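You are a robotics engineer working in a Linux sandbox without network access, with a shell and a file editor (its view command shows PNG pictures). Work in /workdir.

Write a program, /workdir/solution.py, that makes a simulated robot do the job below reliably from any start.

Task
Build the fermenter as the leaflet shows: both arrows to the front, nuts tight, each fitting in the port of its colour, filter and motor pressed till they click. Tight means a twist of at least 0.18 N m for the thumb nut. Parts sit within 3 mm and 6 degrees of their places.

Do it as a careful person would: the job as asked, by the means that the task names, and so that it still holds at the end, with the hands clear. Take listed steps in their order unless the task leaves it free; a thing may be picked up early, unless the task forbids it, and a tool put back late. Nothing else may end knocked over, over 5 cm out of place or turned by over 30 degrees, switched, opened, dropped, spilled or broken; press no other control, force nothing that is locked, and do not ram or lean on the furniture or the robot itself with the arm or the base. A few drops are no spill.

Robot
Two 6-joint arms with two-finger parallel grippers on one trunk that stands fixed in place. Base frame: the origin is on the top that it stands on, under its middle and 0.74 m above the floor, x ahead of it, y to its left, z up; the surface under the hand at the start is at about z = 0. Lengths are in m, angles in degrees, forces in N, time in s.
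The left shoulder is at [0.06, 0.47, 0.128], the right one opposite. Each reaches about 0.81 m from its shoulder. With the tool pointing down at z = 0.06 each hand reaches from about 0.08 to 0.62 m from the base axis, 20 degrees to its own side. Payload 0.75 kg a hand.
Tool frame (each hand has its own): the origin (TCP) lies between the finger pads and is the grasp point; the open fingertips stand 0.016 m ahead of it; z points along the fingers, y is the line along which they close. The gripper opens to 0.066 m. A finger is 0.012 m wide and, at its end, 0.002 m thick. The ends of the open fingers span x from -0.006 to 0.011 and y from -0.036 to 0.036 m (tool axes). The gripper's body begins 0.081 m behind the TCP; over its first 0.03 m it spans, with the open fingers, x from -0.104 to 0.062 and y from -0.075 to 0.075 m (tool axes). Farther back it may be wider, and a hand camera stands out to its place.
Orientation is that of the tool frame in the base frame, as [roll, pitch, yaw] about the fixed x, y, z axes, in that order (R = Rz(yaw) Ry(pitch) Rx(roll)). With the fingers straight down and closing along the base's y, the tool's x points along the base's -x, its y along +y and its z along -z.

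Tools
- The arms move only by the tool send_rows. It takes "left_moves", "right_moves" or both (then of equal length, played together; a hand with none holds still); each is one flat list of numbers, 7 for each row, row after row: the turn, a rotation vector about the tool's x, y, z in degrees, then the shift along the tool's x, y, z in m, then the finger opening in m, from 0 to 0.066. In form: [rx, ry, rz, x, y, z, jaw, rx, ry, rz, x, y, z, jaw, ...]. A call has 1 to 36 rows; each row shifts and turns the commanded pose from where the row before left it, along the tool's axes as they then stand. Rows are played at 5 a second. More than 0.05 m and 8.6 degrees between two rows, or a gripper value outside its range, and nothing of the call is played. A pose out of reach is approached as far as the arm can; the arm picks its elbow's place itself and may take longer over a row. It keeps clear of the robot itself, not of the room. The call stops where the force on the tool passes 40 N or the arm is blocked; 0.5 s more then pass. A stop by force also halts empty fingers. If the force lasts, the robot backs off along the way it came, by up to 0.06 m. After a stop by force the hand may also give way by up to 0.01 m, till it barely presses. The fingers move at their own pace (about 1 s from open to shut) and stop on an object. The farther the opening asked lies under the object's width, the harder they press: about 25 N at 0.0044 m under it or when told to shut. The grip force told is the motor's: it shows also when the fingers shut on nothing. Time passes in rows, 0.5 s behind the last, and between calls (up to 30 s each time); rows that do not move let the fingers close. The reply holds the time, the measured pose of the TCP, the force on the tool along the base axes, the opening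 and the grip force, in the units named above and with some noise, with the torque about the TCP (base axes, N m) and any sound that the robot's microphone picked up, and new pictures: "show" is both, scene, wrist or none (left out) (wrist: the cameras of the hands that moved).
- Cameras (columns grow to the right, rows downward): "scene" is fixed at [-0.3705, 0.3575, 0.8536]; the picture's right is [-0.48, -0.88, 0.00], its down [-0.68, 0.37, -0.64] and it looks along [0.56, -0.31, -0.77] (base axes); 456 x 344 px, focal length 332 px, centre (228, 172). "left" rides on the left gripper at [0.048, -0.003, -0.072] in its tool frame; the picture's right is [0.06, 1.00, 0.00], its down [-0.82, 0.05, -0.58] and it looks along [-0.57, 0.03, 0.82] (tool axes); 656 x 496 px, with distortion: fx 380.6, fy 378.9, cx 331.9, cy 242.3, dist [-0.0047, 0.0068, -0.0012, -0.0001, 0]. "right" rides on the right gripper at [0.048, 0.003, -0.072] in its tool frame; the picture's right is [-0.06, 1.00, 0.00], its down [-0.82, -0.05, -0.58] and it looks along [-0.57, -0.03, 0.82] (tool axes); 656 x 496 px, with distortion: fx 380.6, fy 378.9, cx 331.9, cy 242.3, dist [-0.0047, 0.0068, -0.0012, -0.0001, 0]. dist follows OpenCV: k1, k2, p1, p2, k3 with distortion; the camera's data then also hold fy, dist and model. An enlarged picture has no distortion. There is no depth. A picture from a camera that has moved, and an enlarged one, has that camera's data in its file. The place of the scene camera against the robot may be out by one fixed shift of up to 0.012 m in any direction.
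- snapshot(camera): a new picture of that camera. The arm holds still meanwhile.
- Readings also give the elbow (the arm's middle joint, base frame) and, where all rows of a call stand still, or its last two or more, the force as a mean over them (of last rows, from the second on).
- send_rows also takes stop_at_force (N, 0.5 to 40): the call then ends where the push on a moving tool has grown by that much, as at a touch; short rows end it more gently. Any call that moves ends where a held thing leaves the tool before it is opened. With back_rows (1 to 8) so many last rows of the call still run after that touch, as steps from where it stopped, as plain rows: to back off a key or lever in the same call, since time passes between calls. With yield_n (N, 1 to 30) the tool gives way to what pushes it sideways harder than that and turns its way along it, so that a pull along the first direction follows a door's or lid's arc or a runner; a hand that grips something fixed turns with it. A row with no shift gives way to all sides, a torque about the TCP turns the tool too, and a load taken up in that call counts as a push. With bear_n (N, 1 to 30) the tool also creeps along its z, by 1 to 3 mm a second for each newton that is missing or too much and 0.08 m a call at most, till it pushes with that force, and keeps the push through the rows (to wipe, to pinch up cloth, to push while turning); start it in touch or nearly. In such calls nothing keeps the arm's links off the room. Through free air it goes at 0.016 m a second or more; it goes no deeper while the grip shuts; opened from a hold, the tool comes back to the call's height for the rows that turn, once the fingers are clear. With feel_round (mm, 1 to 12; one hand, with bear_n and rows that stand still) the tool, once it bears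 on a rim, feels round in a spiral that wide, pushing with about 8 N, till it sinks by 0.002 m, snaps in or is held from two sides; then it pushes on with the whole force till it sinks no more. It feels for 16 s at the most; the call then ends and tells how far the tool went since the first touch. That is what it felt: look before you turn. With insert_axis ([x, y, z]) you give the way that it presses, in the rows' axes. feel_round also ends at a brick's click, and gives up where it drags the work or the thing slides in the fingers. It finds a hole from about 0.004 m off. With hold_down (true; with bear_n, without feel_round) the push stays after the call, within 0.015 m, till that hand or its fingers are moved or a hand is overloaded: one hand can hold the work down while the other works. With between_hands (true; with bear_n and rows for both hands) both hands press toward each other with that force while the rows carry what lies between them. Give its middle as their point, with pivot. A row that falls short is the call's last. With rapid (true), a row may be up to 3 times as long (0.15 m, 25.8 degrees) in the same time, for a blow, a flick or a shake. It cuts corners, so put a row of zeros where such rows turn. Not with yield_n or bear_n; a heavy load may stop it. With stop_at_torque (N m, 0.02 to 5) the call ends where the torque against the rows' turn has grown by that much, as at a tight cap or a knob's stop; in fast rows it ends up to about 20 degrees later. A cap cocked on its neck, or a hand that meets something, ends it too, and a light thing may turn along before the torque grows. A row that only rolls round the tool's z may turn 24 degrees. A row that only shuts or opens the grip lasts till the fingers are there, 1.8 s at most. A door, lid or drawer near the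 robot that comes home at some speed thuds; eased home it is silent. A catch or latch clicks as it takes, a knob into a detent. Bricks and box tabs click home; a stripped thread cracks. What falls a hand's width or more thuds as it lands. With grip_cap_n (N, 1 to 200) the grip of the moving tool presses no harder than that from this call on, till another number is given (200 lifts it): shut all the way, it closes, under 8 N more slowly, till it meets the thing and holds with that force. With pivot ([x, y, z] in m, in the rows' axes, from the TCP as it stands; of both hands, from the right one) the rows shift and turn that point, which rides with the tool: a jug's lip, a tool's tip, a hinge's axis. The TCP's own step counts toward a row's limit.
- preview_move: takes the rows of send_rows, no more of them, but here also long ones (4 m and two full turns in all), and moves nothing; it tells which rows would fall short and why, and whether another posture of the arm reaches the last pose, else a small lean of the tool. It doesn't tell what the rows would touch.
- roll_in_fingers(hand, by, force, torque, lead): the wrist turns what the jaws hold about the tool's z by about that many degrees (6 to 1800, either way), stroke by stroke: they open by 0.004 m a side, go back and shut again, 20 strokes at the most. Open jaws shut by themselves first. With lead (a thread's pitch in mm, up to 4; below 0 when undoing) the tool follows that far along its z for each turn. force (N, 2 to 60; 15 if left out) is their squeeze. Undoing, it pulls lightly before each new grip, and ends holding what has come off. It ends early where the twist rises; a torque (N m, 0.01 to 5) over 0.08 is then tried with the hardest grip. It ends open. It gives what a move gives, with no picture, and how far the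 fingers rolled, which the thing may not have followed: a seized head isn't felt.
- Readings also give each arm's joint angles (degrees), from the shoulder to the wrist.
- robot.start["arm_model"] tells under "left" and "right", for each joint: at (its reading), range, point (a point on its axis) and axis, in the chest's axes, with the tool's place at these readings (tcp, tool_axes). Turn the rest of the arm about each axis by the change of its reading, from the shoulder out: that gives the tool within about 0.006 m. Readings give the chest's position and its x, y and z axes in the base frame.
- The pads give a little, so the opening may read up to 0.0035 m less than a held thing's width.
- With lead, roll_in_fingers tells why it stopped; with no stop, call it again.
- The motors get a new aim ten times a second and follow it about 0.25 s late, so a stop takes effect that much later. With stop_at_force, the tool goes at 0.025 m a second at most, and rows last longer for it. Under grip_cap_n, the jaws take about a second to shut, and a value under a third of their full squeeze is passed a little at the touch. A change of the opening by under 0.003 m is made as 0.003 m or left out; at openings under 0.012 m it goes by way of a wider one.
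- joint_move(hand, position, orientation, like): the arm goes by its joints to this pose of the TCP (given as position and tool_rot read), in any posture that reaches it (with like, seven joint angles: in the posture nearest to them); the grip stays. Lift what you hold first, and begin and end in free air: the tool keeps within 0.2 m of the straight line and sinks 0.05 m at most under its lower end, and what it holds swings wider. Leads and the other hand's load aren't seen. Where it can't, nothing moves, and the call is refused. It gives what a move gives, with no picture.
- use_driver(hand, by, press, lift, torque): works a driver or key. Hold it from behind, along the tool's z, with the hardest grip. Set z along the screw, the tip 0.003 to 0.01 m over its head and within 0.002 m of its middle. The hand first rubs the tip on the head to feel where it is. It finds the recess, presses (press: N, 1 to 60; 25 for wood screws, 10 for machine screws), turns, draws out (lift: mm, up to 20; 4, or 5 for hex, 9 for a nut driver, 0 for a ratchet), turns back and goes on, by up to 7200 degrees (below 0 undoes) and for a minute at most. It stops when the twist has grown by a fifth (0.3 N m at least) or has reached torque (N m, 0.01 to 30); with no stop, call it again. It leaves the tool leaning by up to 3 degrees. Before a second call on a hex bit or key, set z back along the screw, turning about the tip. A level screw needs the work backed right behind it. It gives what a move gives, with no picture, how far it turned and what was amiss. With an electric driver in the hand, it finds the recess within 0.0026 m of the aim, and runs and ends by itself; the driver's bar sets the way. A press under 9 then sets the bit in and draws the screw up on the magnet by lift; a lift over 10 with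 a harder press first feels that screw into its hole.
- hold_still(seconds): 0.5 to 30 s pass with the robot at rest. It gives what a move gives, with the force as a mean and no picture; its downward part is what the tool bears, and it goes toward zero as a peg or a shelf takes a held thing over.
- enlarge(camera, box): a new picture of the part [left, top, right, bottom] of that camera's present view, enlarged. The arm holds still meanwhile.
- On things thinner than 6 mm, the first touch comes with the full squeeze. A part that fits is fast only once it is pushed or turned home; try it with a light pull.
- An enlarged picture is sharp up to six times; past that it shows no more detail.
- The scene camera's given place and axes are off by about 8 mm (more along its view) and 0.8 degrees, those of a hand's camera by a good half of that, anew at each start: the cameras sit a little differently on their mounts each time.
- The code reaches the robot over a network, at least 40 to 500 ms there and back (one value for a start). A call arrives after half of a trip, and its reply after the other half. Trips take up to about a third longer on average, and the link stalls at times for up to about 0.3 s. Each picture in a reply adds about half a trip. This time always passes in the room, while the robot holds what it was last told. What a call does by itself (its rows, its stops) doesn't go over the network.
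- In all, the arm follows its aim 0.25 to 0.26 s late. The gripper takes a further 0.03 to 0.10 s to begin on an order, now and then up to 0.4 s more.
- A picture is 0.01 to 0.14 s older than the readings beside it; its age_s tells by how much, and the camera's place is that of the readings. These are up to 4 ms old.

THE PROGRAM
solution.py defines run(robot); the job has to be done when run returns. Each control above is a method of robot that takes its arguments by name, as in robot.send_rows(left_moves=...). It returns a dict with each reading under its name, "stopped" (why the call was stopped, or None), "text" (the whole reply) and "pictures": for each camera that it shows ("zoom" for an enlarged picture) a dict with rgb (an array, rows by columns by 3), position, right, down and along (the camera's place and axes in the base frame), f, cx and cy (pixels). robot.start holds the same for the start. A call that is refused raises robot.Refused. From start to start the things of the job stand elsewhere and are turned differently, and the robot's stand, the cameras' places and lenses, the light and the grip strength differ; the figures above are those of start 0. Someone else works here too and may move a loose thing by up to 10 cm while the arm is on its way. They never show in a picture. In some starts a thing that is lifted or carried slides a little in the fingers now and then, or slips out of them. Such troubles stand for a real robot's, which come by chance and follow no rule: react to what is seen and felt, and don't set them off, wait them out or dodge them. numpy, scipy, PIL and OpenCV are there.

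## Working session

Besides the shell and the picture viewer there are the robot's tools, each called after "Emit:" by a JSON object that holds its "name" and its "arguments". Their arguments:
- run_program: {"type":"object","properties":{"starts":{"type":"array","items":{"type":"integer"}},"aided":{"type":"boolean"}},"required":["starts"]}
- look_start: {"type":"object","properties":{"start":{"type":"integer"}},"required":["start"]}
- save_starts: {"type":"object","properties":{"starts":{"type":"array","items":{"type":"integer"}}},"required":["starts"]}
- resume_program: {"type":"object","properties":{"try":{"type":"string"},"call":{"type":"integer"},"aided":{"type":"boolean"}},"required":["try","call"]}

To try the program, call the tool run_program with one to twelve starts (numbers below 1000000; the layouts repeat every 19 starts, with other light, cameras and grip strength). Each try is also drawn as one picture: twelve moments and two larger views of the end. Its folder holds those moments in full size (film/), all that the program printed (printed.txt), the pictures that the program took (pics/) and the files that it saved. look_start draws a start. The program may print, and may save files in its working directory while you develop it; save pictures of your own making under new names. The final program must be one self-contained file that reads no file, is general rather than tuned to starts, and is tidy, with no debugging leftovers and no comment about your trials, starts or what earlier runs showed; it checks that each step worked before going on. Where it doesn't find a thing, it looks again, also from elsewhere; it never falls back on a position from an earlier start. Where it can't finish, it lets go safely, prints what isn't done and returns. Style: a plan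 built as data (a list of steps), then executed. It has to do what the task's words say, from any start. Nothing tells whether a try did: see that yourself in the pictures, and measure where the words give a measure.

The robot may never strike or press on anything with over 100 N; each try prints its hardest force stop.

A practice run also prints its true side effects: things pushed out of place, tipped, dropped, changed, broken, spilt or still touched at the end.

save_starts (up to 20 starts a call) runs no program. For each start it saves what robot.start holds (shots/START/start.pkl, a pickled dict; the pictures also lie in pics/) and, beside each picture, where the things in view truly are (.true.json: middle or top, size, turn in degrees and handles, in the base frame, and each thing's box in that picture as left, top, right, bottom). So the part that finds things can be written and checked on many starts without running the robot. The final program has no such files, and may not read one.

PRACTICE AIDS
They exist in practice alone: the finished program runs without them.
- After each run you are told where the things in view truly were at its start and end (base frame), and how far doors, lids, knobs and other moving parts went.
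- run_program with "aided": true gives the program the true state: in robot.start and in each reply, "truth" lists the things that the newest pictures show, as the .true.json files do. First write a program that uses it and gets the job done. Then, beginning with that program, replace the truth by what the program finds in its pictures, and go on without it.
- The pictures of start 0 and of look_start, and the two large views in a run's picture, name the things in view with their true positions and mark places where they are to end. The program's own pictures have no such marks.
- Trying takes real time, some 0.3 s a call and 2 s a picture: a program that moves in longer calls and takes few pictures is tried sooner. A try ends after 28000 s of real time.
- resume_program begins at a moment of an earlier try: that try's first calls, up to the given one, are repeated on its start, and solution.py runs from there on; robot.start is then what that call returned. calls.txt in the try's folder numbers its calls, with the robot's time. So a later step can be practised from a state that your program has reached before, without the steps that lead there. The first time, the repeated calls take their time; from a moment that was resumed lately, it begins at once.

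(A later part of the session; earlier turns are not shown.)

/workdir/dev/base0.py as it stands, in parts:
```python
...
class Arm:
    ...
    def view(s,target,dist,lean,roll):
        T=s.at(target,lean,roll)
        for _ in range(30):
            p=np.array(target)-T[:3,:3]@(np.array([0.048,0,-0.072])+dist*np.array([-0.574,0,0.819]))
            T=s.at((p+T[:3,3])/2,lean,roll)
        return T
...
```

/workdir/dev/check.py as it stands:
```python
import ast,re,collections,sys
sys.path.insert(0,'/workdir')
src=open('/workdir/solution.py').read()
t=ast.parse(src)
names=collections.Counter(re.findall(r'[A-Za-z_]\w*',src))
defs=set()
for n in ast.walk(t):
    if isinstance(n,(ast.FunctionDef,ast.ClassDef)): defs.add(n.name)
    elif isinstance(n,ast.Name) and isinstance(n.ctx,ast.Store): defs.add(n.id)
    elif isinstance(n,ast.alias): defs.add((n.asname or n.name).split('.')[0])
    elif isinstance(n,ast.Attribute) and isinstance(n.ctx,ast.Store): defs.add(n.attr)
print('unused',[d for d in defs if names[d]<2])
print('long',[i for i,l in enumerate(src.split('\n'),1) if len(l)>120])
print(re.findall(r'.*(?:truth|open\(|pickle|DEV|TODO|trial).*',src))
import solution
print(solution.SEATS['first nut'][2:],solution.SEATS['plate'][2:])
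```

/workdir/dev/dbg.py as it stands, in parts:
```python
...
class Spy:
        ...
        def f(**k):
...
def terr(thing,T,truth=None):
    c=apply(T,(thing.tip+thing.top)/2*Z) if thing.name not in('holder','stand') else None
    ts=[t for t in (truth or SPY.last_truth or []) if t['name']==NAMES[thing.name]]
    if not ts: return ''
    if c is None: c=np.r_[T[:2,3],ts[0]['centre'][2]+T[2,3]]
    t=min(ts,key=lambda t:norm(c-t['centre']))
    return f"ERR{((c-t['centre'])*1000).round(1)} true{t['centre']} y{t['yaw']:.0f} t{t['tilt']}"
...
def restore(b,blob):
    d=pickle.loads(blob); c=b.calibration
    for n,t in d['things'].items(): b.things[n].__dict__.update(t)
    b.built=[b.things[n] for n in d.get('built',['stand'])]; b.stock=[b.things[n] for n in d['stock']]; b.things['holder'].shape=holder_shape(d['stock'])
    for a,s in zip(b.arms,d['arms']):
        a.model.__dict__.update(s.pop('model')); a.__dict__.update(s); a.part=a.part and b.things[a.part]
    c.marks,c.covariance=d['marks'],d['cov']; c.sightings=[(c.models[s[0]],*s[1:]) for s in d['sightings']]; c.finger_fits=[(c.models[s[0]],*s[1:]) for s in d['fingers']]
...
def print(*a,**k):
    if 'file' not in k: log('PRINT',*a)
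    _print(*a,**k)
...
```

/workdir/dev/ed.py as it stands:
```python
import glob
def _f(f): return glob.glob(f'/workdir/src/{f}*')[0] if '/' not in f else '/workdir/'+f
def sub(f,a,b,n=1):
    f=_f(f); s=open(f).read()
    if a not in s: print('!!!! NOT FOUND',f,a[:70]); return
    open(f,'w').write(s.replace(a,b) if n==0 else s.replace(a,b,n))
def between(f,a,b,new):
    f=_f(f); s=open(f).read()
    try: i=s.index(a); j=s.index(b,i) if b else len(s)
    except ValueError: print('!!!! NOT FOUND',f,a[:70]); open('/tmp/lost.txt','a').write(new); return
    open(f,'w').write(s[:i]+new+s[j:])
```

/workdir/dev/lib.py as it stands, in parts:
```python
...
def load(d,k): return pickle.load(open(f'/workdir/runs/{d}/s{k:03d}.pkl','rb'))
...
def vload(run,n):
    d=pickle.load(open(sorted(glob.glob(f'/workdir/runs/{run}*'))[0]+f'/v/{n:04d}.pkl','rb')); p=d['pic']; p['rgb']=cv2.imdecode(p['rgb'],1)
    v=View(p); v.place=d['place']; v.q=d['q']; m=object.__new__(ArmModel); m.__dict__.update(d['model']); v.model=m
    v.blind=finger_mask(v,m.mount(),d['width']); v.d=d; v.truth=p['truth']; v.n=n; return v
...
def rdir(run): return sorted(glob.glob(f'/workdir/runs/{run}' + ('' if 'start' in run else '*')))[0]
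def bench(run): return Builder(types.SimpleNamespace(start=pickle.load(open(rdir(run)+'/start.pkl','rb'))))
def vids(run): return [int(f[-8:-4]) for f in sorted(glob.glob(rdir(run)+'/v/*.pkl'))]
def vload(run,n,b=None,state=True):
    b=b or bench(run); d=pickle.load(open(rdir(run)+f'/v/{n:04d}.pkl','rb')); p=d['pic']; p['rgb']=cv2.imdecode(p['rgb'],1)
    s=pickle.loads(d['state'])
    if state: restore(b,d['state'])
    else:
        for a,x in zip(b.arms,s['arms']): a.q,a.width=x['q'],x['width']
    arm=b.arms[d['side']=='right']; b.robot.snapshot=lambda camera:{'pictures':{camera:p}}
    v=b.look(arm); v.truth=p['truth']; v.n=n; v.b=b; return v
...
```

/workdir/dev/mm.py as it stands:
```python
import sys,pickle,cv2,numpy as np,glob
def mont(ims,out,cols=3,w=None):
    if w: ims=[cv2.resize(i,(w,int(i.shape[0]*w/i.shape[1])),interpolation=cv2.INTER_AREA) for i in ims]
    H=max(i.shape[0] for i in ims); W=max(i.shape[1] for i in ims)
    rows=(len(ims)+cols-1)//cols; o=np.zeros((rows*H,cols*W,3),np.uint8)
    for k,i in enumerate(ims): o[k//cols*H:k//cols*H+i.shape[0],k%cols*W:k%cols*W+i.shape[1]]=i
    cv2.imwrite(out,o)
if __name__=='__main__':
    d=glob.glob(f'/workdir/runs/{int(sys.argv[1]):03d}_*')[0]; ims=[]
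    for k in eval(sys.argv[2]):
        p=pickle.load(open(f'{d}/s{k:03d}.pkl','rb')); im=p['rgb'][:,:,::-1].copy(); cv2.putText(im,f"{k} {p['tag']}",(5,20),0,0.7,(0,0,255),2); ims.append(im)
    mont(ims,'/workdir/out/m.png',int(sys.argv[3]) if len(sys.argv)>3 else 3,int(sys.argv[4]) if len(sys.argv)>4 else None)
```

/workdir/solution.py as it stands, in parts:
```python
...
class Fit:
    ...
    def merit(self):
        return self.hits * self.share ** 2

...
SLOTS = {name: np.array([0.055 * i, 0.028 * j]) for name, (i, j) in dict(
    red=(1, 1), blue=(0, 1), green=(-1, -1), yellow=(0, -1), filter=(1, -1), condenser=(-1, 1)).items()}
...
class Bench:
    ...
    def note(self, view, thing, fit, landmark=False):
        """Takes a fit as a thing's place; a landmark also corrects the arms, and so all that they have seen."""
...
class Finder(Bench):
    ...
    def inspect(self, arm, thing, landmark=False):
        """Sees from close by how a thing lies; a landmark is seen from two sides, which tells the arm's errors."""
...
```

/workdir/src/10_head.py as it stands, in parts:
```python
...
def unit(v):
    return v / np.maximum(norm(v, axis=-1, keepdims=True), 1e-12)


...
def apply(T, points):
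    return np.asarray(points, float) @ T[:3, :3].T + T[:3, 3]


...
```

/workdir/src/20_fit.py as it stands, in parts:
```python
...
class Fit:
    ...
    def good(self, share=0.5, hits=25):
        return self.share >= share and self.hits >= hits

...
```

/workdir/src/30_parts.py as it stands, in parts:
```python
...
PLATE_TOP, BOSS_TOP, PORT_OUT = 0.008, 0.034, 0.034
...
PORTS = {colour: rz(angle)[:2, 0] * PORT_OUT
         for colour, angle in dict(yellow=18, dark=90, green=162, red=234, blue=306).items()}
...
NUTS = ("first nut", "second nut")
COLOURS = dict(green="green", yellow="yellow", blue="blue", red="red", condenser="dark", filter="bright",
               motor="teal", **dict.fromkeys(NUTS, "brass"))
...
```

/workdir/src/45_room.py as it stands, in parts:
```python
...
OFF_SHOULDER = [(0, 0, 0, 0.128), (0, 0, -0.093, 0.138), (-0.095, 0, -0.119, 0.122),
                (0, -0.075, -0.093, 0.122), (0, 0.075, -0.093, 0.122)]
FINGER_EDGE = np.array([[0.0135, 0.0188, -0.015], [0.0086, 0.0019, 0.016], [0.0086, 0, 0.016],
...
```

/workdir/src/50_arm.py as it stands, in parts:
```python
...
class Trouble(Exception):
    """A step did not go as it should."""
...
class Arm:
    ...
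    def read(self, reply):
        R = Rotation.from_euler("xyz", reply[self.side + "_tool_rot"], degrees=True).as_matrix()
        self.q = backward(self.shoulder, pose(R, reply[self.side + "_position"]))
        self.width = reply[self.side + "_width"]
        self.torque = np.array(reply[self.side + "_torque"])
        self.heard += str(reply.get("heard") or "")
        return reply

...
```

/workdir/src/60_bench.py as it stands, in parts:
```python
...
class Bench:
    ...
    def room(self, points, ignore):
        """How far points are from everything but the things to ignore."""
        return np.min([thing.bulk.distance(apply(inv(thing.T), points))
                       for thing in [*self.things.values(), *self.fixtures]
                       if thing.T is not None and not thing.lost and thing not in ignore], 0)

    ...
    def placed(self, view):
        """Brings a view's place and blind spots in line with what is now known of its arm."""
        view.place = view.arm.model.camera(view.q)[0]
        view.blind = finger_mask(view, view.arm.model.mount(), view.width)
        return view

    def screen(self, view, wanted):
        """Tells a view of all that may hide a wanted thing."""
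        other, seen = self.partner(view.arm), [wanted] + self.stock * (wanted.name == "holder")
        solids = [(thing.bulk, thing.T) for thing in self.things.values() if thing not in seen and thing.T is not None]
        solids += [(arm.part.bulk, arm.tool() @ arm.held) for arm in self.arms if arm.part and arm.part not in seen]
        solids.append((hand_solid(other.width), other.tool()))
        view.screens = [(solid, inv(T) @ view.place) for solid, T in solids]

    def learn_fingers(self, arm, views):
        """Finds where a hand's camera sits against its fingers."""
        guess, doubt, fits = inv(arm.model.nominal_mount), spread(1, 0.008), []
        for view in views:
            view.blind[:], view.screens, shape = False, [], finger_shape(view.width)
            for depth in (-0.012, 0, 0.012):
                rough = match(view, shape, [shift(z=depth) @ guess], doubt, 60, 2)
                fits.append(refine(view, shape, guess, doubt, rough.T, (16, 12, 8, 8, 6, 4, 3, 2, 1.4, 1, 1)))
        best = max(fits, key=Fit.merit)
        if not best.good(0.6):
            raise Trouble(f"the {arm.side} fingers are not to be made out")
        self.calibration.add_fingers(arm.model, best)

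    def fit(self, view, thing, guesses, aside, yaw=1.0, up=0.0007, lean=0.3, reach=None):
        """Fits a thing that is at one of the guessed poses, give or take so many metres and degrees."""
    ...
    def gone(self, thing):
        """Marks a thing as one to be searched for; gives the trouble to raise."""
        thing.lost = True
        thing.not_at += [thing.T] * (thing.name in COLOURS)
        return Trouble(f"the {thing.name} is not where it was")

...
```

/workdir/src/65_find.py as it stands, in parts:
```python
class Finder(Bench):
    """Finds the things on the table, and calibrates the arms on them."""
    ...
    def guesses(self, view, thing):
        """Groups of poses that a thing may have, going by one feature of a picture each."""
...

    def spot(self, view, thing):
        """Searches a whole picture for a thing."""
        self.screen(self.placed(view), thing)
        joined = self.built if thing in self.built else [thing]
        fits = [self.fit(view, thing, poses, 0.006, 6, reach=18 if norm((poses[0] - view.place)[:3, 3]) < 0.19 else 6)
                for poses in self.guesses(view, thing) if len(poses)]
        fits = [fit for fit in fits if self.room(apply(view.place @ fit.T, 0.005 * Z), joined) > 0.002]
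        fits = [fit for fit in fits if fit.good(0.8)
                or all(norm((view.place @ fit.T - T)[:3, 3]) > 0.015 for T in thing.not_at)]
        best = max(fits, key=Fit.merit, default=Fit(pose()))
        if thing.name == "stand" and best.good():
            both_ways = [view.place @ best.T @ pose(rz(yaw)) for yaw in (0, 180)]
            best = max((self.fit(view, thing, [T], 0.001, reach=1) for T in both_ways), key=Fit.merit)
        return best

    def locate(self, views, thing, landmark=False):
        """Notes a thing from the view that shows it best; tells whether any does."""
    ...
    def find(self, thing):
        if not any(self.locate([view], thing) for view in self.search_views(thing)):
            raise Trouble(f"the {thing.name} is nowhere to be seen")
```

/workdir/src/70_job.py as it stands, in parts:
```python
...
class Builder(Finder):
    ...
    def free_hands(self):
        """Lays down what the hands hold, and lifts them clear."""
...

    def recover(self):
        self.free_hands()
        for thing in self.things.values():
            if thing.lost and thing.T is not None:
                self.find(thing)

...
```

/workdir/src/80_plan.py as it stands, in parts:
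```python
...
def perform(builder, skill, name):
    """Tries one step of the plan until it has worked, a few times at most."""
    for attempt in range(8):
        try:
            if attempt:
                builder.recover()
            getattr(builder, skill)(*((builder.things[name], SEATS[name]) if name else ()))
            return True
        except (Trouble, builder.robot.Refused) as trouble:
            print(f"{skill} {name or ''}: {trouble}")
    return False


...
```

View /workdir/out/m.png

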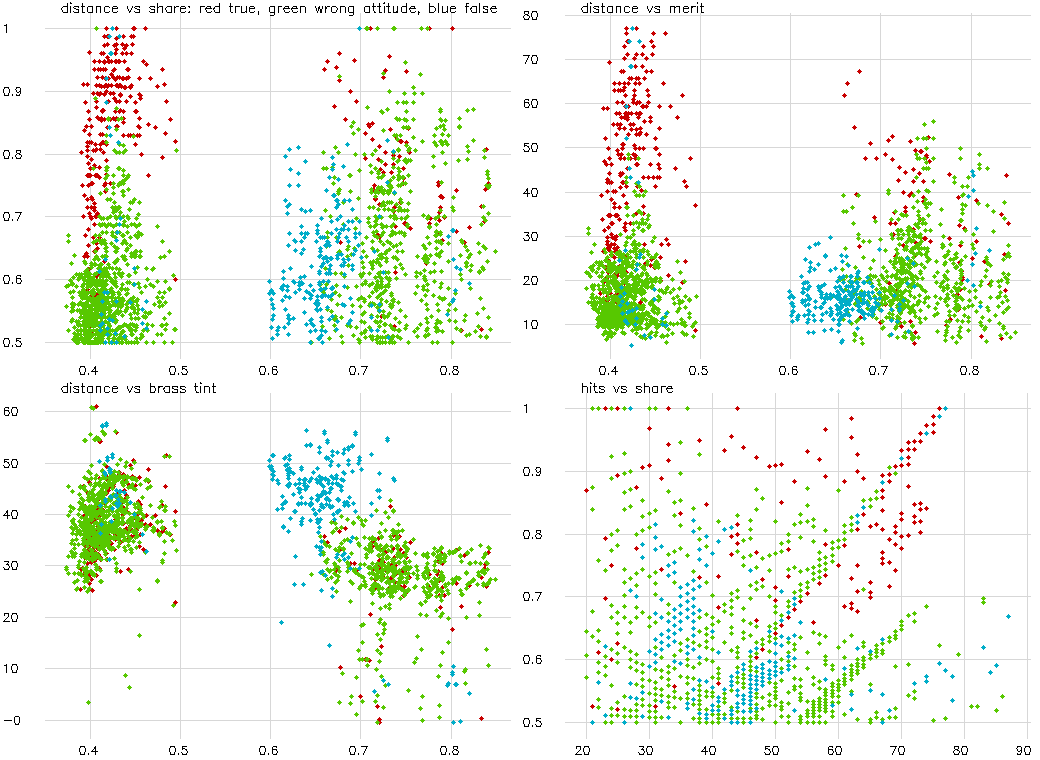

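```bash
cd /workdir && pkill -f dev/s1.py; grep "locate.*nut" runs/049_start188/log.txt | cut -c1-220; cat > /tmp/e.py <<'EOF'
exec(open('/workdir/dev/ed.py').read())
sub('45','''                (0, -0.075, -0.093, 0.122), (0, 0.075, -0.093, 0.122)]''','''                *((x, y, -0.093, distance) for x, distance in ((0, 0.122), (-0.03, 0.115)) for y in (-0.075, 0.075))]''')
between('65','    def spot(','        best = max(fits','''    def credible(self, view, thing, fit):
        """Whether a fit is neither inside another thing nor likely to be a mere likeness."""
        T, plate = view.place @ fit.T, self.things["plate"]
        if self.room(apply(T, 0.005 * Z), self.built if thing in self.built else [thing]) < 0.002:
            return False
        if thing.name in NUTS and plate.T is not None:  # the yellow port has a nut's size, bore and hue
            port = apply(inv(view.place) @ plate.T, (*PORTS["yellow"], PLATE_TOP))
            if norm(np.cross(unit(apply(fit.T, thing.hold * Z)), port)) < 0.012:
                return False
        tiny = thing.name in COLOURS and norm(fit.T[:3, 3]) > 0.58
        return fit.good(0.8) or not tiny and all(norm((T - other)[:3, 3]) > 0.015 for other in thing.not_at)

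    def spot(self, view, thing):
        """Searches a whole picture for a thing."""
        self.screen(self.placed(view), thing)
        fits = [self.fit(view, thing, poses, 0.006, 6, reach=18 if norm((poses[0] - view.place)[:3, 3]) < 0.19 else 6)
                for poses in self.guesses(view, thing) if len(poses)]
        fits = [fit for fit in fits if self.credible(view, thing, fit)]
''')
sub('65','''            raise Trouble(f"the {thing.name} is nowhere''','''            thing.not_at = []
            raise Trouble(f"the {thing.name} is nowhere''')
sub('70','''    def recover(self):
        self.free_hands()
''','''    def recover(self, doubted):
        """Empties the hands and searches for all that is lost, a doubted loose part included."""
        self.free_hands()
        if doubted and not doubted.lost and doubted not in self.built + self.stock:
            self.gone(doubted)
''')
sub('80','''    for attempt in range(8):''','''    for attempt in range(9):''')
sub('80','''builder.recover()''','''builder.recover(doubted=builder.things.get(name) if attempt % 3 == 0 else None)''')
EOF
python /tmp/e.py; cat > dev/s5.py <<'EOF'
"""the survey's first sweep, replayed for the nuts and the motor"""
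exec(open('/workdir/dev/lib.py').read())
cv2.setNumThreads(1)
for run in sys.argv[1:]:
    d=rdir(run); ids=vids(run); b=bench(run)
    restore(b,pickle.load(open(d+f'/v/{ids[8]:04d}.pkl','rb'))['state'])
    views=[vload(run,n,b,state=False) for n in ids[:8]]; ts=[t for v in views for t in v.truth or []]
    for n in (*NUTS,'motor'): b.things[n].T=None; b.things[n].not_at=[]
    for n in ('motor',*NUTS):
        th=b.things[n]; L=[]; old=Finder.spot
        b.spot=lambda v,t:(f:=old(b,v,t),L.append(f'{v.n}:{f.hits}/{f.count}'*(f.hits>0)))[0]
        r=b.locate(views,th); print(run,n,' '.join(L),(round(th.T[2,2],1),terr(th,th.T,ts)[:24]) if r else 'NO',flush=True)
EOF
(python dev/s5.py 052_start214 036_start74 042_start107 049_start188 042_start131 > out/a.txt &  python dev/s5.py 052_start205 042_start119 039_start86 037_start37 037_start61 > out/b.txt; wait); cat out/a.txt out/b.txt
```

```text
18   locate first nut  3:73/77 5:73/77 7:63/76 9:76/77 16:47/61 18:72/87 p[  8.  185.    4.4] ax[ 0.  38.9] yaw90.0 mark None ERR[-172.   -84.2    1.7] true[0.18, 0.275, 0.009] y91 t0
18   locate second nut  3:73/77 5:73/77 7:63/76 9:73/76 16:47/61 18:72/87 p[260.  237.9   0.3] ax[ 0. -0.] yaw0.1 mark None ERR[-1.  -1.1 -0.1] true[0.261, 0.239, 0.009] y140 t0
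97   locate first nut  97:33/114 NO
99   locate first nut  NO
101   locate first nut  101:23/105 NO
105   locate first nut  105:73/77 p[182.1 271.   -0. ] ax[-0.  0.] yaw0.0 mark None ERR[ 2.1 -4.  -0.4] true[0.18, 0.275, 0.009] y91 t0
107   locate first nut  107:66/77 p[181.9 270.9   0.6] ax[ 0. -0.] yaw0.1 mark None ERR[ 1.9 -4.1  0.2] true[0.18, 0.275, 0.009] y91 t0
219   locate second nut  219:62/77 p[262.7 233.6   0.7] ax[ 0. -0.] yaw0.0 mark None ERR[ 1.7 -5.4  0.3] true[0.261, 0.239, 0.009] y140 t0
052_start214 motor      14:99/171 16:115/172 18:110/158 (np.float64(0.0), 'ERR[14.5  0.4 -0.4] true')
052_start214 first nut 3:61/77 5:59/77 7:50/55  12:13/89  16:47/54 18:44/125 (np.float64(1.0), 'ERR[12.6  1.7 -0.2] true')
052_start214 second nut 3:44/56 5:39/71 7:31/92  12:13/89   18:44/125 NO
036_start74 motor   7:135/166 9:143/165  14:38/71 16:144/160 18:120/159 (np.float64(0.0), 'ERR[-0.2 -5.  -1.1] true')
036_start74 first nut 3:73/77 5:74/77 7:60/76 9:74/76    18:33/33 (np.float64(1.0), 'ERR[-2.  -1.4 -0.1] true')
036_start74 second nut 3:25/28 5:74/77  9:71/76    18:33/33 (np.float64(1.0), 'ERR[ 1.  -5.4 -0.4] true')
042_start107 motor      14:108/128 16:131/165 18:135/165 (np.float64(0.0), 'ERR[-3.2 -1.8 -1. ] true')
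042_start107 first nut 3:77/77 5:70/77 7:70/77 9:72/77     (np.float64(1.0), 'ERR[ 1.2 -4.5  0.1] true')
042_start107 second nut 3:66/76 5:63/77 7:70/77 9:72/77     (np.float64(1.0), 'ERR[-4.5 -1.  -0.2] true')
049_start188 motor      14:92/154 16:140/165 18:125/163 (np.float64(0.0), 'ERR[-0.3 -4.7 -1.3] true')
049_start188 first nut 3:68/77 5:70/77 7:61/76 9:69/76   16:27/32 18:72/87 (np.float64(1.0), 'ERR[ 0.3 -4.4 -0.4] true')
049_start188 second nut 3:68/77 5:64/77 7:61/76 9:68/76    18:72/87 (np.float64(1.0), 'ERR[-1.7 -0.9 -0.2] true')
042_start131 motor      14:54/77 16:136/160 18:124/161 (np.float64(0.0), 'ERR[-0.7 -5.  -1.2] true')
042_start131 first nut 3:68/75 5:67/75 7:57/77 9:70/77   16:26/26 18:42/45 (np.float64(1.0), 'ERR[-2.1 -1.6 -0.3] true')
042_start131 second nut 3:44/55 5:67/75  9:64/76    18:42/45 (np.float64(1.0), 'ERR[ 1.2 -4.9 -0.5] true')
052_start205 motor    9:77/81   16:104/126 18:115/165 (np.float64(0.0), 'ERR[ 3.8 -1.1 -0.2] true')
052_start205 first nut 3:66/76 5:65/76 7:63/76    16:37/44 18:55/65 (np.float64(1.0), 'ERR[ 1.5  4.2 -0.8] true')
052_start205 second nut 3:59/77 5:60/80 7:58/77    16:37/44 18:55/65 (np.float64(0.0), 'ERR[3.7 1.1 5. ] true[0.')
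042_start119 motor      14:103/171 16:124/172 18:125/175 (np.float64(0.0), 'ERR[14.7 -0.9 -0.4] true')
042_start119 first nut 3:60/77 5:63/78 7:49/54 9:25/122 12:14/86  16:37/46 18:67/83 (np.float64(1.0), 'ERR[15.1  7.5 -1.5] true')
042_start119 second nut 3:60/77 5:63/78 7:49/54 9:25/122 12:14/86  16:37/46 18:24/119 (np.float64(1.0), 'ERR[11.8  2.3 -0.3] true')
039_start86 motor      14:143/165 16:133/166 18:123/176 (np.float64(0.0), 'ERR[ 3.4 -2.9 -0.8] true')
039_start86 first nut 3:59/77 5:70/76 7:68/75 9:29/32 12:26/99  16:36/36 18:27/119 (np.float64(1.0), 'ERR[-0.9  1.  -0.6] true')
039_start86 second nut 3:59/77 5:57/78 7:57/76 9:29/32 12:26/99  16:36/36 18:27/119 NO
037_start37 motor      14:108/165 16:125/165 18:126/165 (np.float64(0.0), 'ERR[-1.   1.9 -1.1] true')
037_start37 first nut 3:66/77 5:65/76 7:72/77 9:71/76     (np.float64(1.0), 'ERR[ 5.4  0.7 -0.2] true')
037_start37 second nut 3:29/34 5:61/76 7:47/78 9:70/77     (np.float64(1.0), 'ERR[ 5.8  0.3 -0.4] true')
037_start61 motor 3:38/119  7:122/139 9:23/161  14:95/134 16:87/142 18:129/174 (np.float64(0.0), 'ERR[ 2.9 -2.  -1.2] true')
037_start61 first nut 3:66/76 5:68/76 7:70/77 9:66/77   16:33/36 18:61/69 (np.float64(1.0), 'ERR[ 0.1  2.1 -0.4] true')
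037_start61 second nut  5:68/76 7:55/77 9:55/77    18:69/86 (np.float64(1.0), 'ERR[ 0.3 -0.3  0.5] true')
```

```bash
cd /workdir && cat > /tmp/e.py <<'EOF'
exec(open('/workdir/dev/ed.py').read())
between('65','        view, fit = max(((view, self.spot','    def inspect(','''        hits = 110 if landmark or thing.name == "leaflet" else 45
        fits = {view: self.spot(view, thing) for view in views}
        sure = [view for view, fit in fits.items() if fit.good(0.6, hits) or thing.name in SLOTS and fit.good(0.8, 25)]
        if sure:
            best = max(sure, key=lambda view: fits[view].merit() / norm(fits[view].T[:3, 3]))
            self.note(best, thing, fits[best], landmark)
        return bool(sure)

''')
EOF
python /tmp/e.py; cat src/*.py > solution.py; python dev/check.py; cat src/*.py dev/dbg.py > solution.py; cat runs/051_start211/printed.txt
```

```text
unused ['run']
long []
[]
((0.01299999999999999,), 0.006, 0.0025, False, False) ((0.043999999999999984, 0.02099999999999999), 0.0, 0.0015, True, True)
tighten second nut: the second nut does not get tight
place motor: the motor is not where it was
place motor: the motor is not where it was
The fermenter is built.
```

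Emit:
{"name": "run_program", "arguments": {"starts": [214,205,211], "aided": true}}

```text
start 214: the program ran to its end; ended at 1268 s after 615 calls; force stops 0; side effects: none; picture: runs/054_start214/film.png
truly, at the start (base frame, m): stirrer shaft middle [0.191, 0.284, 0.073], turned -65.0 degrees; head plate middle [0.018, 0.277, 0.017], turned -114.0 degrees; acidity probe middle [0.332, -0.281, 0.082], turned -72.0 degrees; oxygen probe middle [0.314, -0.229, 0.082], turned -72.0 degrees; temperature probe middle [0.261, -0.247, 0.084], turned -72.0 degrees; air pipe middle [0.244, -0.195, 0.079], turned -72.0 degrees; condenser middle [0.297, -0.177, 0.131], turned -72.0 degrees; thumb nut middle [0.184, 0.4, 0.009], turned 147.0 degrees; thumb nut middle [0.24, 0.378, 0.009], turned 77.0 degrees; air filter middle [0.278, -0.299, 0.122], turned 108.0 degrees; stirrer motor middle [0.095, -0.184, 0.018], turned 106.0 degrees; probe holder middle [0.288, -0.238, 0.057], turned -72.0 degrees; fermenter stand middle [0.168, 0.05, 0.079], turned -90.0 degrees; leaflet middle [0.452, 0.331, 0.133], turned -76.0 degrees
truly, at the end (base frame, m): stirrer shaft middle [0.167, 0.049, 0.109], turned -95.0 degrees; head plate middle [0.167, 0.049, 0.155], turned -90.0 degrees; acidity probe middle [0.14, 0.069, 0.124], turned -80.0 degrees; oxygen probe middle [0.139, 0.029, 0.124], turned -50.0 degrees; temperature probe middle [0.178, 0.017, 0.126], turned -51.0 degrees; air pipe middle [0.178, 0.081, 0.121], turned 68.0 degrees; condenser middle [0.202, 0.048, 0.173], turned -51.0 degrees; thumb nut middle [0.168, -0.028, 0.155], turned 94.0 degrees; thumb nut middle [0.168, 0.128, 0.154], turned -25.0 degrees; air filter middle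 [0.178, 0.081, 0.194], turned 175.0 degrees; stirrer motor middle [0.167, 0.049, 0.204], turned -49.0 degrees; leaflet middle [0.452, 0.331, 0.133], turned -76.0 degrees; probe holder middle [0.288, -0.238, 0.057], turned -72.0 degrees; reagent jar cap middle [0.548, 0.66, 0.098], turned -75.0 degrees; glass slide carton middle [0.548, -0.53, 0.014], turned -83.0 degrees
The fermenter is built.

start 205: the program ran to its end; ended at 2248 s after 1286 calls; force stops 0; side effects: none; picture: runs/054_start205/film.png
truly, at the start (base frame, m): stirrer shaft middle [0.283, 0.203, 0.073], turned -88.0 degrees; head plate middle [0.111, 0.234, 0.017], turned 1.0 degrees; acidity probe middle [0.262, -0.325, 0.082], turned -74.0 degrees; oxygen probe middle [0.246, -0.272, 0.082], turned -74.0 degrees; temperature probe middle [0.192, -0.287, 0.084], turned -74.0 degrees; air pipe middle [0.177, -0.235, 0.079], turned -74.0 degrees; condenser middle [0.231, -0.219, 0.131], turned -74.0 degrees; thumb nut middle [0.186, 0.358, 0.009], turned 72.0 degrees; thumb nut middle [0.326, 0.373, 0.009], turned 102.0 degrees; air filter middle [0.208, -0.34, 0.122], turned 106.0 degrees; stirrer motor middle [0.018, -0.292, 0.018], turned 89.0 degrees; fermenter stand middle [0.168, 0.0, 0.079], turned -90.0 degrees; probe holder middle [0.219, -0.28, 0.057], turned -74.0 degrees; leaflet middle [0.487, 0.298, 0.133], turned -85.0 degrees; glass slide carton middle [0.548, -0.58, 0.014], turned -83.0 degrees
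truly, at the end (base frame, m): stirrer shaft middle [0.168, 0.003, 0.109], turned -116.0 degrees; head plate middle [0.168, 0.003, 0.155], turned -89.0 degrees; acidity probe middle [0.262, -0.325, 0.082], turned -74.0 degrees; oxygen probe middle [0.246, -0.272, 0.082], turned -74.0 degrees; temperature probe middle [0.192, -0.287, 0.084], turned -74.0 degrees; air pipe middle [0.177, -0.235, 0.079], turned -74.0 degrees; condenser middle [0.231, -0.219, 0.131], turned -74.0 degrees; thumb nut middle [0.257, 0.24, 0.009], turned -72.0 degrees; thumb nut middle [0.167, 0.08, 0.154], turned 1.0 degrees; air filter middle [0.208, -0.34, 0.122], turned 106.0 degrees; stirrer motor middle [0.018, -0.292, 0.018], turned 89.0 degrees; probe holder middle [0.219, -0.28, 0.057], turned -74.0 degrees; leaflet middle [0.487, 0.298, 0.133], turned -85.0 degrees; reagent jar cap middle [0.548, 0.61, 0.098], turned -75.0 degrees; reagent jar middle [0.548, 0.61, 0.052], turned -75.0 degrees; glass slide carton middle [0.548, -0.58, 0.014], turned -83.0 degrees
place second nut: the second nut does not go into its seat
place second nut: the second nut does not go into its seat
place second nut: the second nut does not go into its seat
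place second nut: the second nut does not go into its seat
place second nut: the second nut does not go into its seat
place second nut: the second nut does not go into its seat
place second nut: the second nut does not go into its seat
place second nut: the second nut does not go into its seat
place second nut: the second nut does not go into its seat
Not done: place second nut, tighten second nut, place red, place blue, place yellow, place green, place condenser, place filter, click filter, place motor, click motor

start 211: the program ran to its end; ended at 1436 s after 728 calls; force stops 0; side effects: none; picture: runs/054_start211/film.png
truly, at the start (base frame, m): stirrer shaft middle [0.214, 0.162, 0.073], turned 39.0 degrees; head plate middle [0.012, 0.25, 0.017], turned -62.0 degrees; acidity probe middle [0.29, -0.343, 0.082], turned -79.0 degrees; oxygen probe middle [0.28, -0.289, 0.082], turned -79.0 degrees; temperature probe middle [0.225, -0.3, 0.084], turned -79.0 degrees; air pipe middle [0.215, -0.245, 0.079], turned -79.0 degrees; condenser middle [0.27, -0.235, 0.131], turned -79.0 degrees; thumb nut middle [0.16, 0.282, 0.009], turned -53.0 degrees; thumb nut middle [0.218, 0.264, 0.009], turned 89.0 degrees; air filter middle [0.235, -0.354, 0.122], turned 101.0 degrees; stirrer motor middle [0.02, -0.248, 0.018], turned 19.0 degrees; probe holder middle [0.252, -0.294, 0.057], turned -79.0 degrees; reagent jar cap middle [0.548, 0.56, 0.098], turned -75.0 degrees; reagent jar middle [0.548, 0.56, 0.052], turned -75.0 degrees; leaflet middle [0.505, 0.167, 0.133], turned -90.0 degrees
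truly, at the end (base frame, m): stirrer shaft middle [0.169, -0.048, 0.109], turned 20.0 degrees; head plate middle [0.168, -0.047, 0.155], turned -90.0 degrees; acidity probe middle [0.14, -0.028, 0.124], turned 21.0 degrees; oxygen probe middle [0.141, -0.068, 0.124], turned -90.0 degrees; temperature probe middle [0.18, -0.08, 0.126], turned -9.0 degrees; air pipe middle [0.178, -0.016, 0.121], turned -63.0 degrees; condenser middle [0.202, -0.047, 0.173], turned -45.0 degrees; thumb nut middle [0.168, 0.03, 0.154], turned -133.0 degrees; thumb nut middle [0.17, -0.126, 0.155], turned -95.0 degrees; air filter middle [0.178, -0.016, 0.194], turned 171.0 degrees; stirrer motor middle [0.168, -0.047, 0.204], turned 10.0 degrees; probe holder middle [0.252, -0.294, 0.057], turned -79.0 degrees; reagent jar cap middle [0.548, 0.56, 0.098], turned -75.0 degrees; reagent jar middle [0.548, 0.56, 0.052], turned -75.0 degrees
The fermenter is built.
```

```bash
cd /workdir && sed -n '/STEP place second nut/,$p' runs/054_start205/log.txt | head -62 | cut -c1-200; echo ...; sed -n '/STEP place second nut/,$p' runs/054_start205/log.txt | grep " way " | cut -c1-200
```

```text
262 STEP place second nut t=556 real=1012
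264   locate second nut  264:65/78 p[187.9 359.3   0.3] ax[ 0. -0.] yaw0.0 mark None ERR[ 1.9  1.3 -0.1] true[0.186, 0.358, 0.009] y72 t0
264  way second nut p[170.2 -76.9 146.2] ax[0. 0.] yaw-89.8 p left tilt -10 1.0s
266   fit l second nut 64/77 p[188.2 358.3   0.6] ax[ 0. -0.] yaw0.0 d [ 0.3 -1.   0.2] ERR[2.2 0.3 0.2] true[0.186, 0.358, 0.009] y72 t0
268   fit l second nut 65/77 p[188.3 358.1   0.8] ax[-0. -0.] yaw0.0 d [ 0.2 -0.2  0.3] ERR[2.3 0.1 0.4] true[0.186, 0.358, 0.009] y72 t0
275   closed 0.024 32.9
279   fit l plate 32/36 p[171.6   3.9 138.6] ax[0.1 0.1] yaw-88.9 d [1.7 2.8 0.4] ERR[3.7 0.9 0.6] true[0.168, 0.003, 0.155] y-89 t0
279   hand l second nut 45/55 [-0.   0.6  0.  -0.9  0.6 -0. ] ax [ 0.3 -0.3] ERR[3.  1.8 1.4] true[0.165, -0.079, 0.19] y-102 t1 before ERR[2.2 2.5 1.3] true[
280     fol tip[ 0.3 -1.9 18.3] ax[0.7 0.3] yaw-0.3 F[4.9, -23.5, 4.5] w0.024
281     fol tip[-0.  -1.5 19.2] ax[0.7 0.3] yaw-0.5 F[4.5, -23.8, 6.2] w0.024
282     fol tip[ 0.5  0.1 21.5] ax[0.4 0.1] yaw-0.3 F[-3.7, 15.1, -4.7] w0.024
283     fol tip[-0.1  1.1 15.3] ax[0.8 0.1] yaw-0.3 F[5.8, -22.0, 4.7] w0.024
284     fol tip[ 0.1  1.1 15.7] ax[0.7 0.1] yaw-0.2 F[-1.9, 7.1, -3.6] w0.024
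285     fol tip[ 0.3  0.3 17.7] ax[0.6 0.1] yaw-0.2 F[-1.6, 6.7, -4.5] w0.024
286     fol tip[-0.3 -1.9 13.4] ax[-0.  0.] yaw-0.2 F[3.3, -21.5, 7.3] w0.024
287     fol tip[-0.3 -1.8 13.4] ax[-0.5 -0.2] yaw-0.2 F[4.6, -19.0, 6.6] w0.024
287  lowered False
289   fit l plate 35/38 p[171.2   3.9 138.7] ax[0.1 0.2] yaw-88.8 d [1.2 2.8 0.5] ERR[3.2 0.9 0.7] true[0.168, 0.003, 0.155] y-89 t0
289   hand l second nut 52/57 [ 0.1 -0.2 -0.  -0.2 -0.4 -0.2] ax [0.  0.7] ERR[2.8 0.9 1.2] true[0.165, -0.077, 0.192] y-102 t1 before ERR[3.1 1.1 1. ] true[
290     fol tip[-0.5 -0.1 26.2] ax[ 0.2 -0. ] yaw0.1 F[-0.7, -0.3, 4.2] w0.024
291     fol tip[ 0.3 -0.1 17.5] ax[0.3 0.1] yaw0.1 F[3.7, -18.8, 4.5] w0.024
292     fol tip[ 0.5  0.1 13.7] ax[-0.7 -0.2] yaw0.1 F[3.2, -16.8, 9.2] w0.024
293     fol tip[ 0.5  0.2 13.7] ax[-1.4 -0.3] yaw0.1 F[2.9, -16.2, 8.7] w0.024
293  lowered False
295   fit l plate 31/36 p[171.3   4.1 138.6] ax[0.1 0.1] yaw-89.0 d [1.3 3.1 0.4] ERR[3.3 1.2 0.6] true[0.168, 0.003, 0.155] y-89 t0
295   hand l second nut 51/57 [ 0.1 -0.3 -0.  -0.2 -0.5  0.4] ax [-0.1  0.5] ERR[2.6 1.2 0.4] true[0.168, -0.078, 0.186] y-102 t1 before ERR[3.1 1.5 0.7] true[
296     fol tip[ 1.3  0.6 26.1] ax[-0.  0.] yaw0.1 F[-3.9, 18.2, -6.1] w0.024
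297     fol tip[-1.1 -1.1 15.8] ax[0.5 0.1] yaw0.1 F[4.8, -23.1, 4.6] w0.024
298     fol tip[-0.2  0.1 19.1] ax[0.2 0. ] yaw0.0 F[-3.2, 17.6, -6.3] w0.024
299     fol tip[ 1.2  0.4 13.2] ax[-0.3 -0. ] yaw0.0 F[3.9, -18.1, 9.2] w0.024
300     fol tip[ 1.5  0.6 13.4] ax[-1.  -0.2] yaw-0.1 F[2.9, -19.1, 8.0] w0.024
300  lowered False
302   fit l plate 33/37 p[171.2   4.2 138.7] ax[0.1 0.1] yaw-88.9 d [1.2 3.1 0.4] ERR[3.2 1.2 0.7] true[0.168, 0.003, 0.155] y-89 t0
302   hand l second nut 49/57 [ 0.  -0.  -0.   0.3  0.3  0.2] ax [-0.2  0.3] ERR[2.2 0.8 0.4] true[0.169, -0.078, 0.188] y-102 t0 before ERR[2.  0.5 0.7] true[
303     fol tip[-0.6 -0.5 23. ] ax[0.6 0. ] yaw-0.2 F[5.0, -24.7, 5.2] w0.024
304     fol tip[ 0.8  0.  17.9] ax[0.5 0. ] yaw-0.2 F[4.9, -24.0, 5.1] w0.024
305     fol tip[-0.4 -0.2 17.4] ax[0.6 0. ] yaw-0.2 F[4.0, -22.8, 5.4] w0.024
306     fol tip[ 0.6  0.6 13. ] ax[-0.3 -0.2] yaw-0.2 F[3.9, -19.1, 7.8] w0.024
307     fol tip[ 0.3  0.5 13.1] ax[-1.4 -0.2] yaw0.1 F[4.1, -18.9, 7.3] w0.024
307  lowered False
309   fit l plate 31/37 p[171.2   4.2 138.7] ax[0.1 0.1] yaw-88.9 d [1.2 3.1 0.5] ERR[3.2 1.2 0.7] true[0.168, 0.003, 0.155] y-89 t0
309   hand l second nut 49/57 [ 0.1  0.2 -0.   0.1  0.1 -0.4] ax [0.1 0.3] ERR[2.5 1.5 0.3] true[0.169, -0.078, 0.19] y-102 t1 before ERR[ 2.4  1.4 -0. ] tr
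310     fol tip[ 0.3 -0.7 22.9] ax[0.2 0.3] yaw-0.0 F[4.9, -23.1, 4.6] w0.024
311     fol tip[-0.1 -0.9 19.9] ax[0.3 0.3] yaw-0.1 F[-1.3, 4.2, -5.6] w0.024
312     fol tip[ 0.3  1.  19. ] ax[0.1 0.1] yaw-0.2 F[-0.9, 5.9, -2.1] w0.024
313     fol tip[-0.6  0.7 19.3] ax[0.4 0.1] yaw-0.1 F[1.8, -8.3, -1.3] w0.024
314     fol tip[ 0.3 -0.6 19.5] ax[0.2 0.1] yaw0.0 F[0.4, 1.4, 1.3] w0.024
315     fol tip[ 0.3 -0.6 19.4] ax[0.3 0.1] yaw0.0 F[3.4, -18.3, 1.3] w0.024
316     fol tip[ 0.3 -0.6 19.5] ax[0.3 0.1] yaw0.0 F[2.9, -16.2, 1.9] w0.024
317     fol tip[ 0.1 -0.1 19.4] ax[0.3 0.1] yaw-0.1 F[1.9, -20.3, 3.8] w0.024
318     fol tip[-0.5  0.7 13.4] ax[-0.4 -0.1] yaw-0.1 F[3.6, -16.9, 8.0] w0.024
319     fol tip[ 0.   0.8 13.5] ax[-1.2 -0.2] yaw0.0 F[2.5, -15.4, 9.5] w0.024
319  lowered False
321   fit l plate 32/37 p[171.3   3.9 138.7] ax[0.1 0.1] yaw-88.9 d [1.3 2.9 0.5] ERR[3.3 1.  0.7] true[0.168, 0.003, 0.155] y-89 t0
321   hand l second nut 50/57 [ 0.  -0.2 -0.  -0.2  0.3  0.2] ax [0.  0.3] ERR[2.6 0.7 1. ] true[0.169, -0.078, 0.187] y-102 t0 before ERR[2.3 0.9 1.1] true[
322     fol tip[-0.5  1.2 24.4] ax[0.3 0. ] yaw-0.0 F[-1.8, 9.0, -1.5] w0.024
323     fol tip[-0.7  0.4 18. ] ax[-0.1 -0. ] yaw0.0 F[4.6, -21.0, 4.1] w0.024
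324     fol tip[ 0.1  0.4 18.8] ax[-0.3 -0.1] yaw0.1 F[-2.2, 15.4, -6.1] w0.024
325     fol tip[ 0.6  0.2 13.1] ax[-0.6 -0.2] yaw0.4 F[2.9, -17.4, 8.9] w0.024
326     fol tip[ 0.8  0.2 13.2] ax[-1.3 -0.3] yaw0.1 F[3.3, -17.1, 7.7] w0.024
326  lowered False
328   fit l plate 34/36 p[171.3   3.9 138.7] ax[0.1 0.1] yaw-88.8 d [1.3 2.8 0.4] ERR[3.3 0.9 0.7] true[0.168, 0.003, 0.155] y-89 t0
...
264  way second nut p[170.2 -76.9 146.2] ax[0. 0.] yaw-89.8 p left tilt -10 1.0s
381  way second nut p[170.2 -76.9 146.2] ax[0. 0.] yaw-89.8 p left tilt -10 1.3s
474  way second nut p[170.2 -76.9 146.2] ax[0. 0.] yaw-89.8 p left tilt -10 1.4s
598  way second nut p[170.2 -76.9 146.2] ax[0. 0.] yaw-89.8 p left tilt -10 1.3s
712  way second nut p[170.2 -76.9 146.2] ax[0. 0.] yaw-89.8 p left tilt -10 1.3s
828  way second nut p[170.2 -76.9 146.2] ax[0. 0.] yaw-89.8 p left tilt -10 1.2s
962  way second nut p[170.2 -76.9 146.2] ax[0. 0.] yaw-89.8 p left tilt -10 1.2s
1069  way second nut p[170.2 -76.9 146.2] ax[0. 0.] yaw-89.8 p left tilt -10 1.2s
1176  way second nut p[170.2 -76.9 146.2] ax[0. 0.] yaw-89.8 p left tilt -10 1.3s
```

```bash
cd /workdir && sed -n '/STEP tighten first nut/,/STEP place second nut/p' runs/054_start205/log.txt | cut -c1-170 | awk 'NR<22 || /fit|closed/ || NR%3==0' | head -70; python -c "
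import cv2,numpy as np,glob
fs=[f for f in sorted(glob.glob('runs/054_start205/v/*.jpg')) if 255<int(f[-8:-4])<263 or int(f[-8:-4])==279]
print(fs);cv2.imwrite('out/m.png',np.hstack([cv2.imread(f) for f in fs]))"
```

```text
148 STEP tighten first nut t=355 real=652
150   fit l plate 337/348 p[170.    1.1 138.2] ax[-0.1  0.1] yaw-89.8 d [-0.1 -0.3 -0.1] ERR[2.9 0.1 0.2] true[0.167, 0.001, 0.155] y-90 t0
155   roll 300 q5 151.7 tq 0.08 [-2  2  0] 0.0246 lag 0.6 nut 159.0 [ 3. -0. -1.] plate [0.167, 0.001, 0.155] -90.0
162   roll 300 q5 151.0 tq 0.01 [ 2 -6 -2] 0.0256 lag 0.6 nut -146.0 [ 2.  1. -2.] plate [0.167, 0.001, 0.155] -90.0
169   roll 300 q5 151.1 tq 0.07 [-2  4  0] 0.0243 lag 0.5 nut -67.0 [-1.  4.  2.] plate [0.168, 0.003, 0.155] -89.0
177   closed 0.0256 33.2
178   roll 3 q5 -145.5 tq 0.04 [ 2 -7  0] 0.0256 lag 0.2 nut -69.0 [ 3.  0. -1.] plate [0.168, 0.003, 0.155] -89.0
179   roll 3 q5 -142.5 tq 0.03 [ 2 -7  1] 0.0256 lag 0.2 nut -72.0 [ 3.  0. -1.] plate [0.168, 0.003, 0.155] -89.0
180   roll 3 q5 -139.4 tq -0.00 [ 2 -7 -1] 0.0256 lag 0.1 nut -75.0 [ 3.  0. -1.] plate [0.168, 0.003, 0.155] -89.0
181   roll 3 q5 -136.6 tq 0.03 [ 0 -5  0] 0.0256 lag 0.4 nut -78.0 [ 3.  0. -1.] plate [0.168, 0.003, 0.155] -89.0
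182   roll 3 q5 -133.7 tq 0.05 [  4 -11   3] 0.0256 lag 0.4 nut -81.0 [ 3.  0. -1.] plate [0.168, 0.003, 0.155] -89.0
183   roll 3 q5 -130.5 tq 0.02 [ 0 -3  0] 0.0256 lag 0.2 nut -84.0 [ 2.  0. -1.] plate [0.168, 0.003, 0.155] -89.0
184   roll 3 q5 -127.3 tq 0.04 [ 1 -2 -2] 0.0256 lag 0.0 nut -87.0 [ 2.  0. -1.] plate [0.168, 0.003, 0.155] -89.0
185   roll 3 q5 -124.7 tq 0.08 [ 2 -7  0] 0.0256 lag 0.4 nut -90.0 [ 2.  0. -1.] plate [0.168, 0.003, 0.155] -89.0
186   roll 3 q5 -121.6 tq 0.04 [ 1 -7  0] 0.0256 lag 0.3 nut -93.0 [ 2.  0. -1.] plate [0.168, 0.003, 0.155] -89.0
187   roll 3 q5 -118.6 tq 0.02 [ 1 -8  0] 0.0256 lag 0.3 nut -96.0 [ 2.  0. -1.] plate [0.168, 0.003, 0.155] -89.0
188   roll 3 q5 -115.5 tq 0.02 [ 1 -5  1] 0.0256 lag 0.2 nut -99.0 [ 2.  0. -1.] plate [0.168, 0.003, 0.155] -89.0
189   roll 3 q5 -112.3 tq 0.07 [ 1 -7  0] 0.0256 lag 0.1 nut -103.0 [ 2.  0. -1.] plate [0.168, 0.003, 0.155] -89.0
190   roll 3 q5 -109.7 tq 0.02 [ 1 -8  0] 0.0256 lag 0.4 nut -105.0 [ 2.  0. -1.] plate [0.168, 0.003, 0.155] -89.0
191   roll 3 q5 -106.7 tq 0.06 [ 2 -7  0] 0.0256 lag 0.4 nut -108.0 [ 2.  0. -1.] plate [0.168, 0.003, 0.155] -89.0
192   roll 3 q5 -103.6 tq 0.05 [ 1 -7  0] 0.0256 lag 0.3 nut -111.0 [ 2.  1. -1.] plate [0.168, 0.003, 0.155] -89.0
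195   roll 3 q5 -94.4 tq 0.08 [ 0 -3  0] 0.0256 lag 0.1 nut -121.0 [ 2.  1. -1.] plate [0.168, 0.003, 0.155] -89.0
213   roll 300 q5 151.6 tq 0.01 [0 3 0] 0.025 lag 0.0 nut 30.0 [4. 0. 4.] plate [0.168, 0.003, 0.155] -89.0
227   roll 300 q5 -67.7 tq -0.12 [ 0 -3  1] 0.0253 lag 0.0 nut 27.0 [-0.  1.  4.] plate [0.168, 0.003, 0.155] -89.0
235   closed 0.0259 32.4
237   roll 3 q5 -143.5 tq 0.14 [-1  1 -5] 0.0259 lag 1.8 nut 23.0 [3. 1. 3.] plate [0.168, 0.003, 0.155] -89.0
240   roll 3 q5 -134.7 tq 0.21 [ 0 -3 -3] 0.0259 lag 2.0 nut 14.0 [3. 1. 3.] plate [0.168, 0.003, 0.155] -89.0
243   roll 3 q5 -125.5 tq 0.23 [ 0 -3  0] 0.0259 lag 1.8 nut 9.0 [3. 1. 3.] plate [0.168, 0.003, 0.155] -89.0
246   roll 3 q5 -116.0 tq 0.17 [-2  2 -2] 0.0256 lag 1.3 nut 7.0 [3. 1. 3.] plate [0.168, 0.003, 0.155] -89.0
253   closed 0.024 32.6
254   roll 3 q5 -147.0 tq 0.23 [-3  7  0] 0.024 lag 1.8 nut 6.0 [3. 1. 3.] plate [0.168, 0.003, 0.155] -89.0
257   roll 3 q5 -139.2 tq 0.41 [-4  8  1] 0.0243 lag 3.0 nut 2.0 [3. 1. 3.] plate [0.168, 0.003, 0.155] -89.0
262   fit l plate 39/52 p[170.5   4.  138.5] ax[-0.1  0. ] yaw-89.2 d [0.5 2.9 0.3] ERR[2.5 1.  0.5] true[0.168, 0.003, 0.155] y-89 t0
262   fit l first nut 62/77 p[169.5  80.6 145.9] ax[0.2 0.4] yaw-89.8 d [-0.2  1.5 -0.3] ERR[2.6 0.7 0.5] true[0.167, 0.08, 0.154] y1 t0
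262 STEP place second nut t=556 real=1012
['runs/054_start205/v/0262.jpg', 'runs/054_start205/v/0279.jpg']
```

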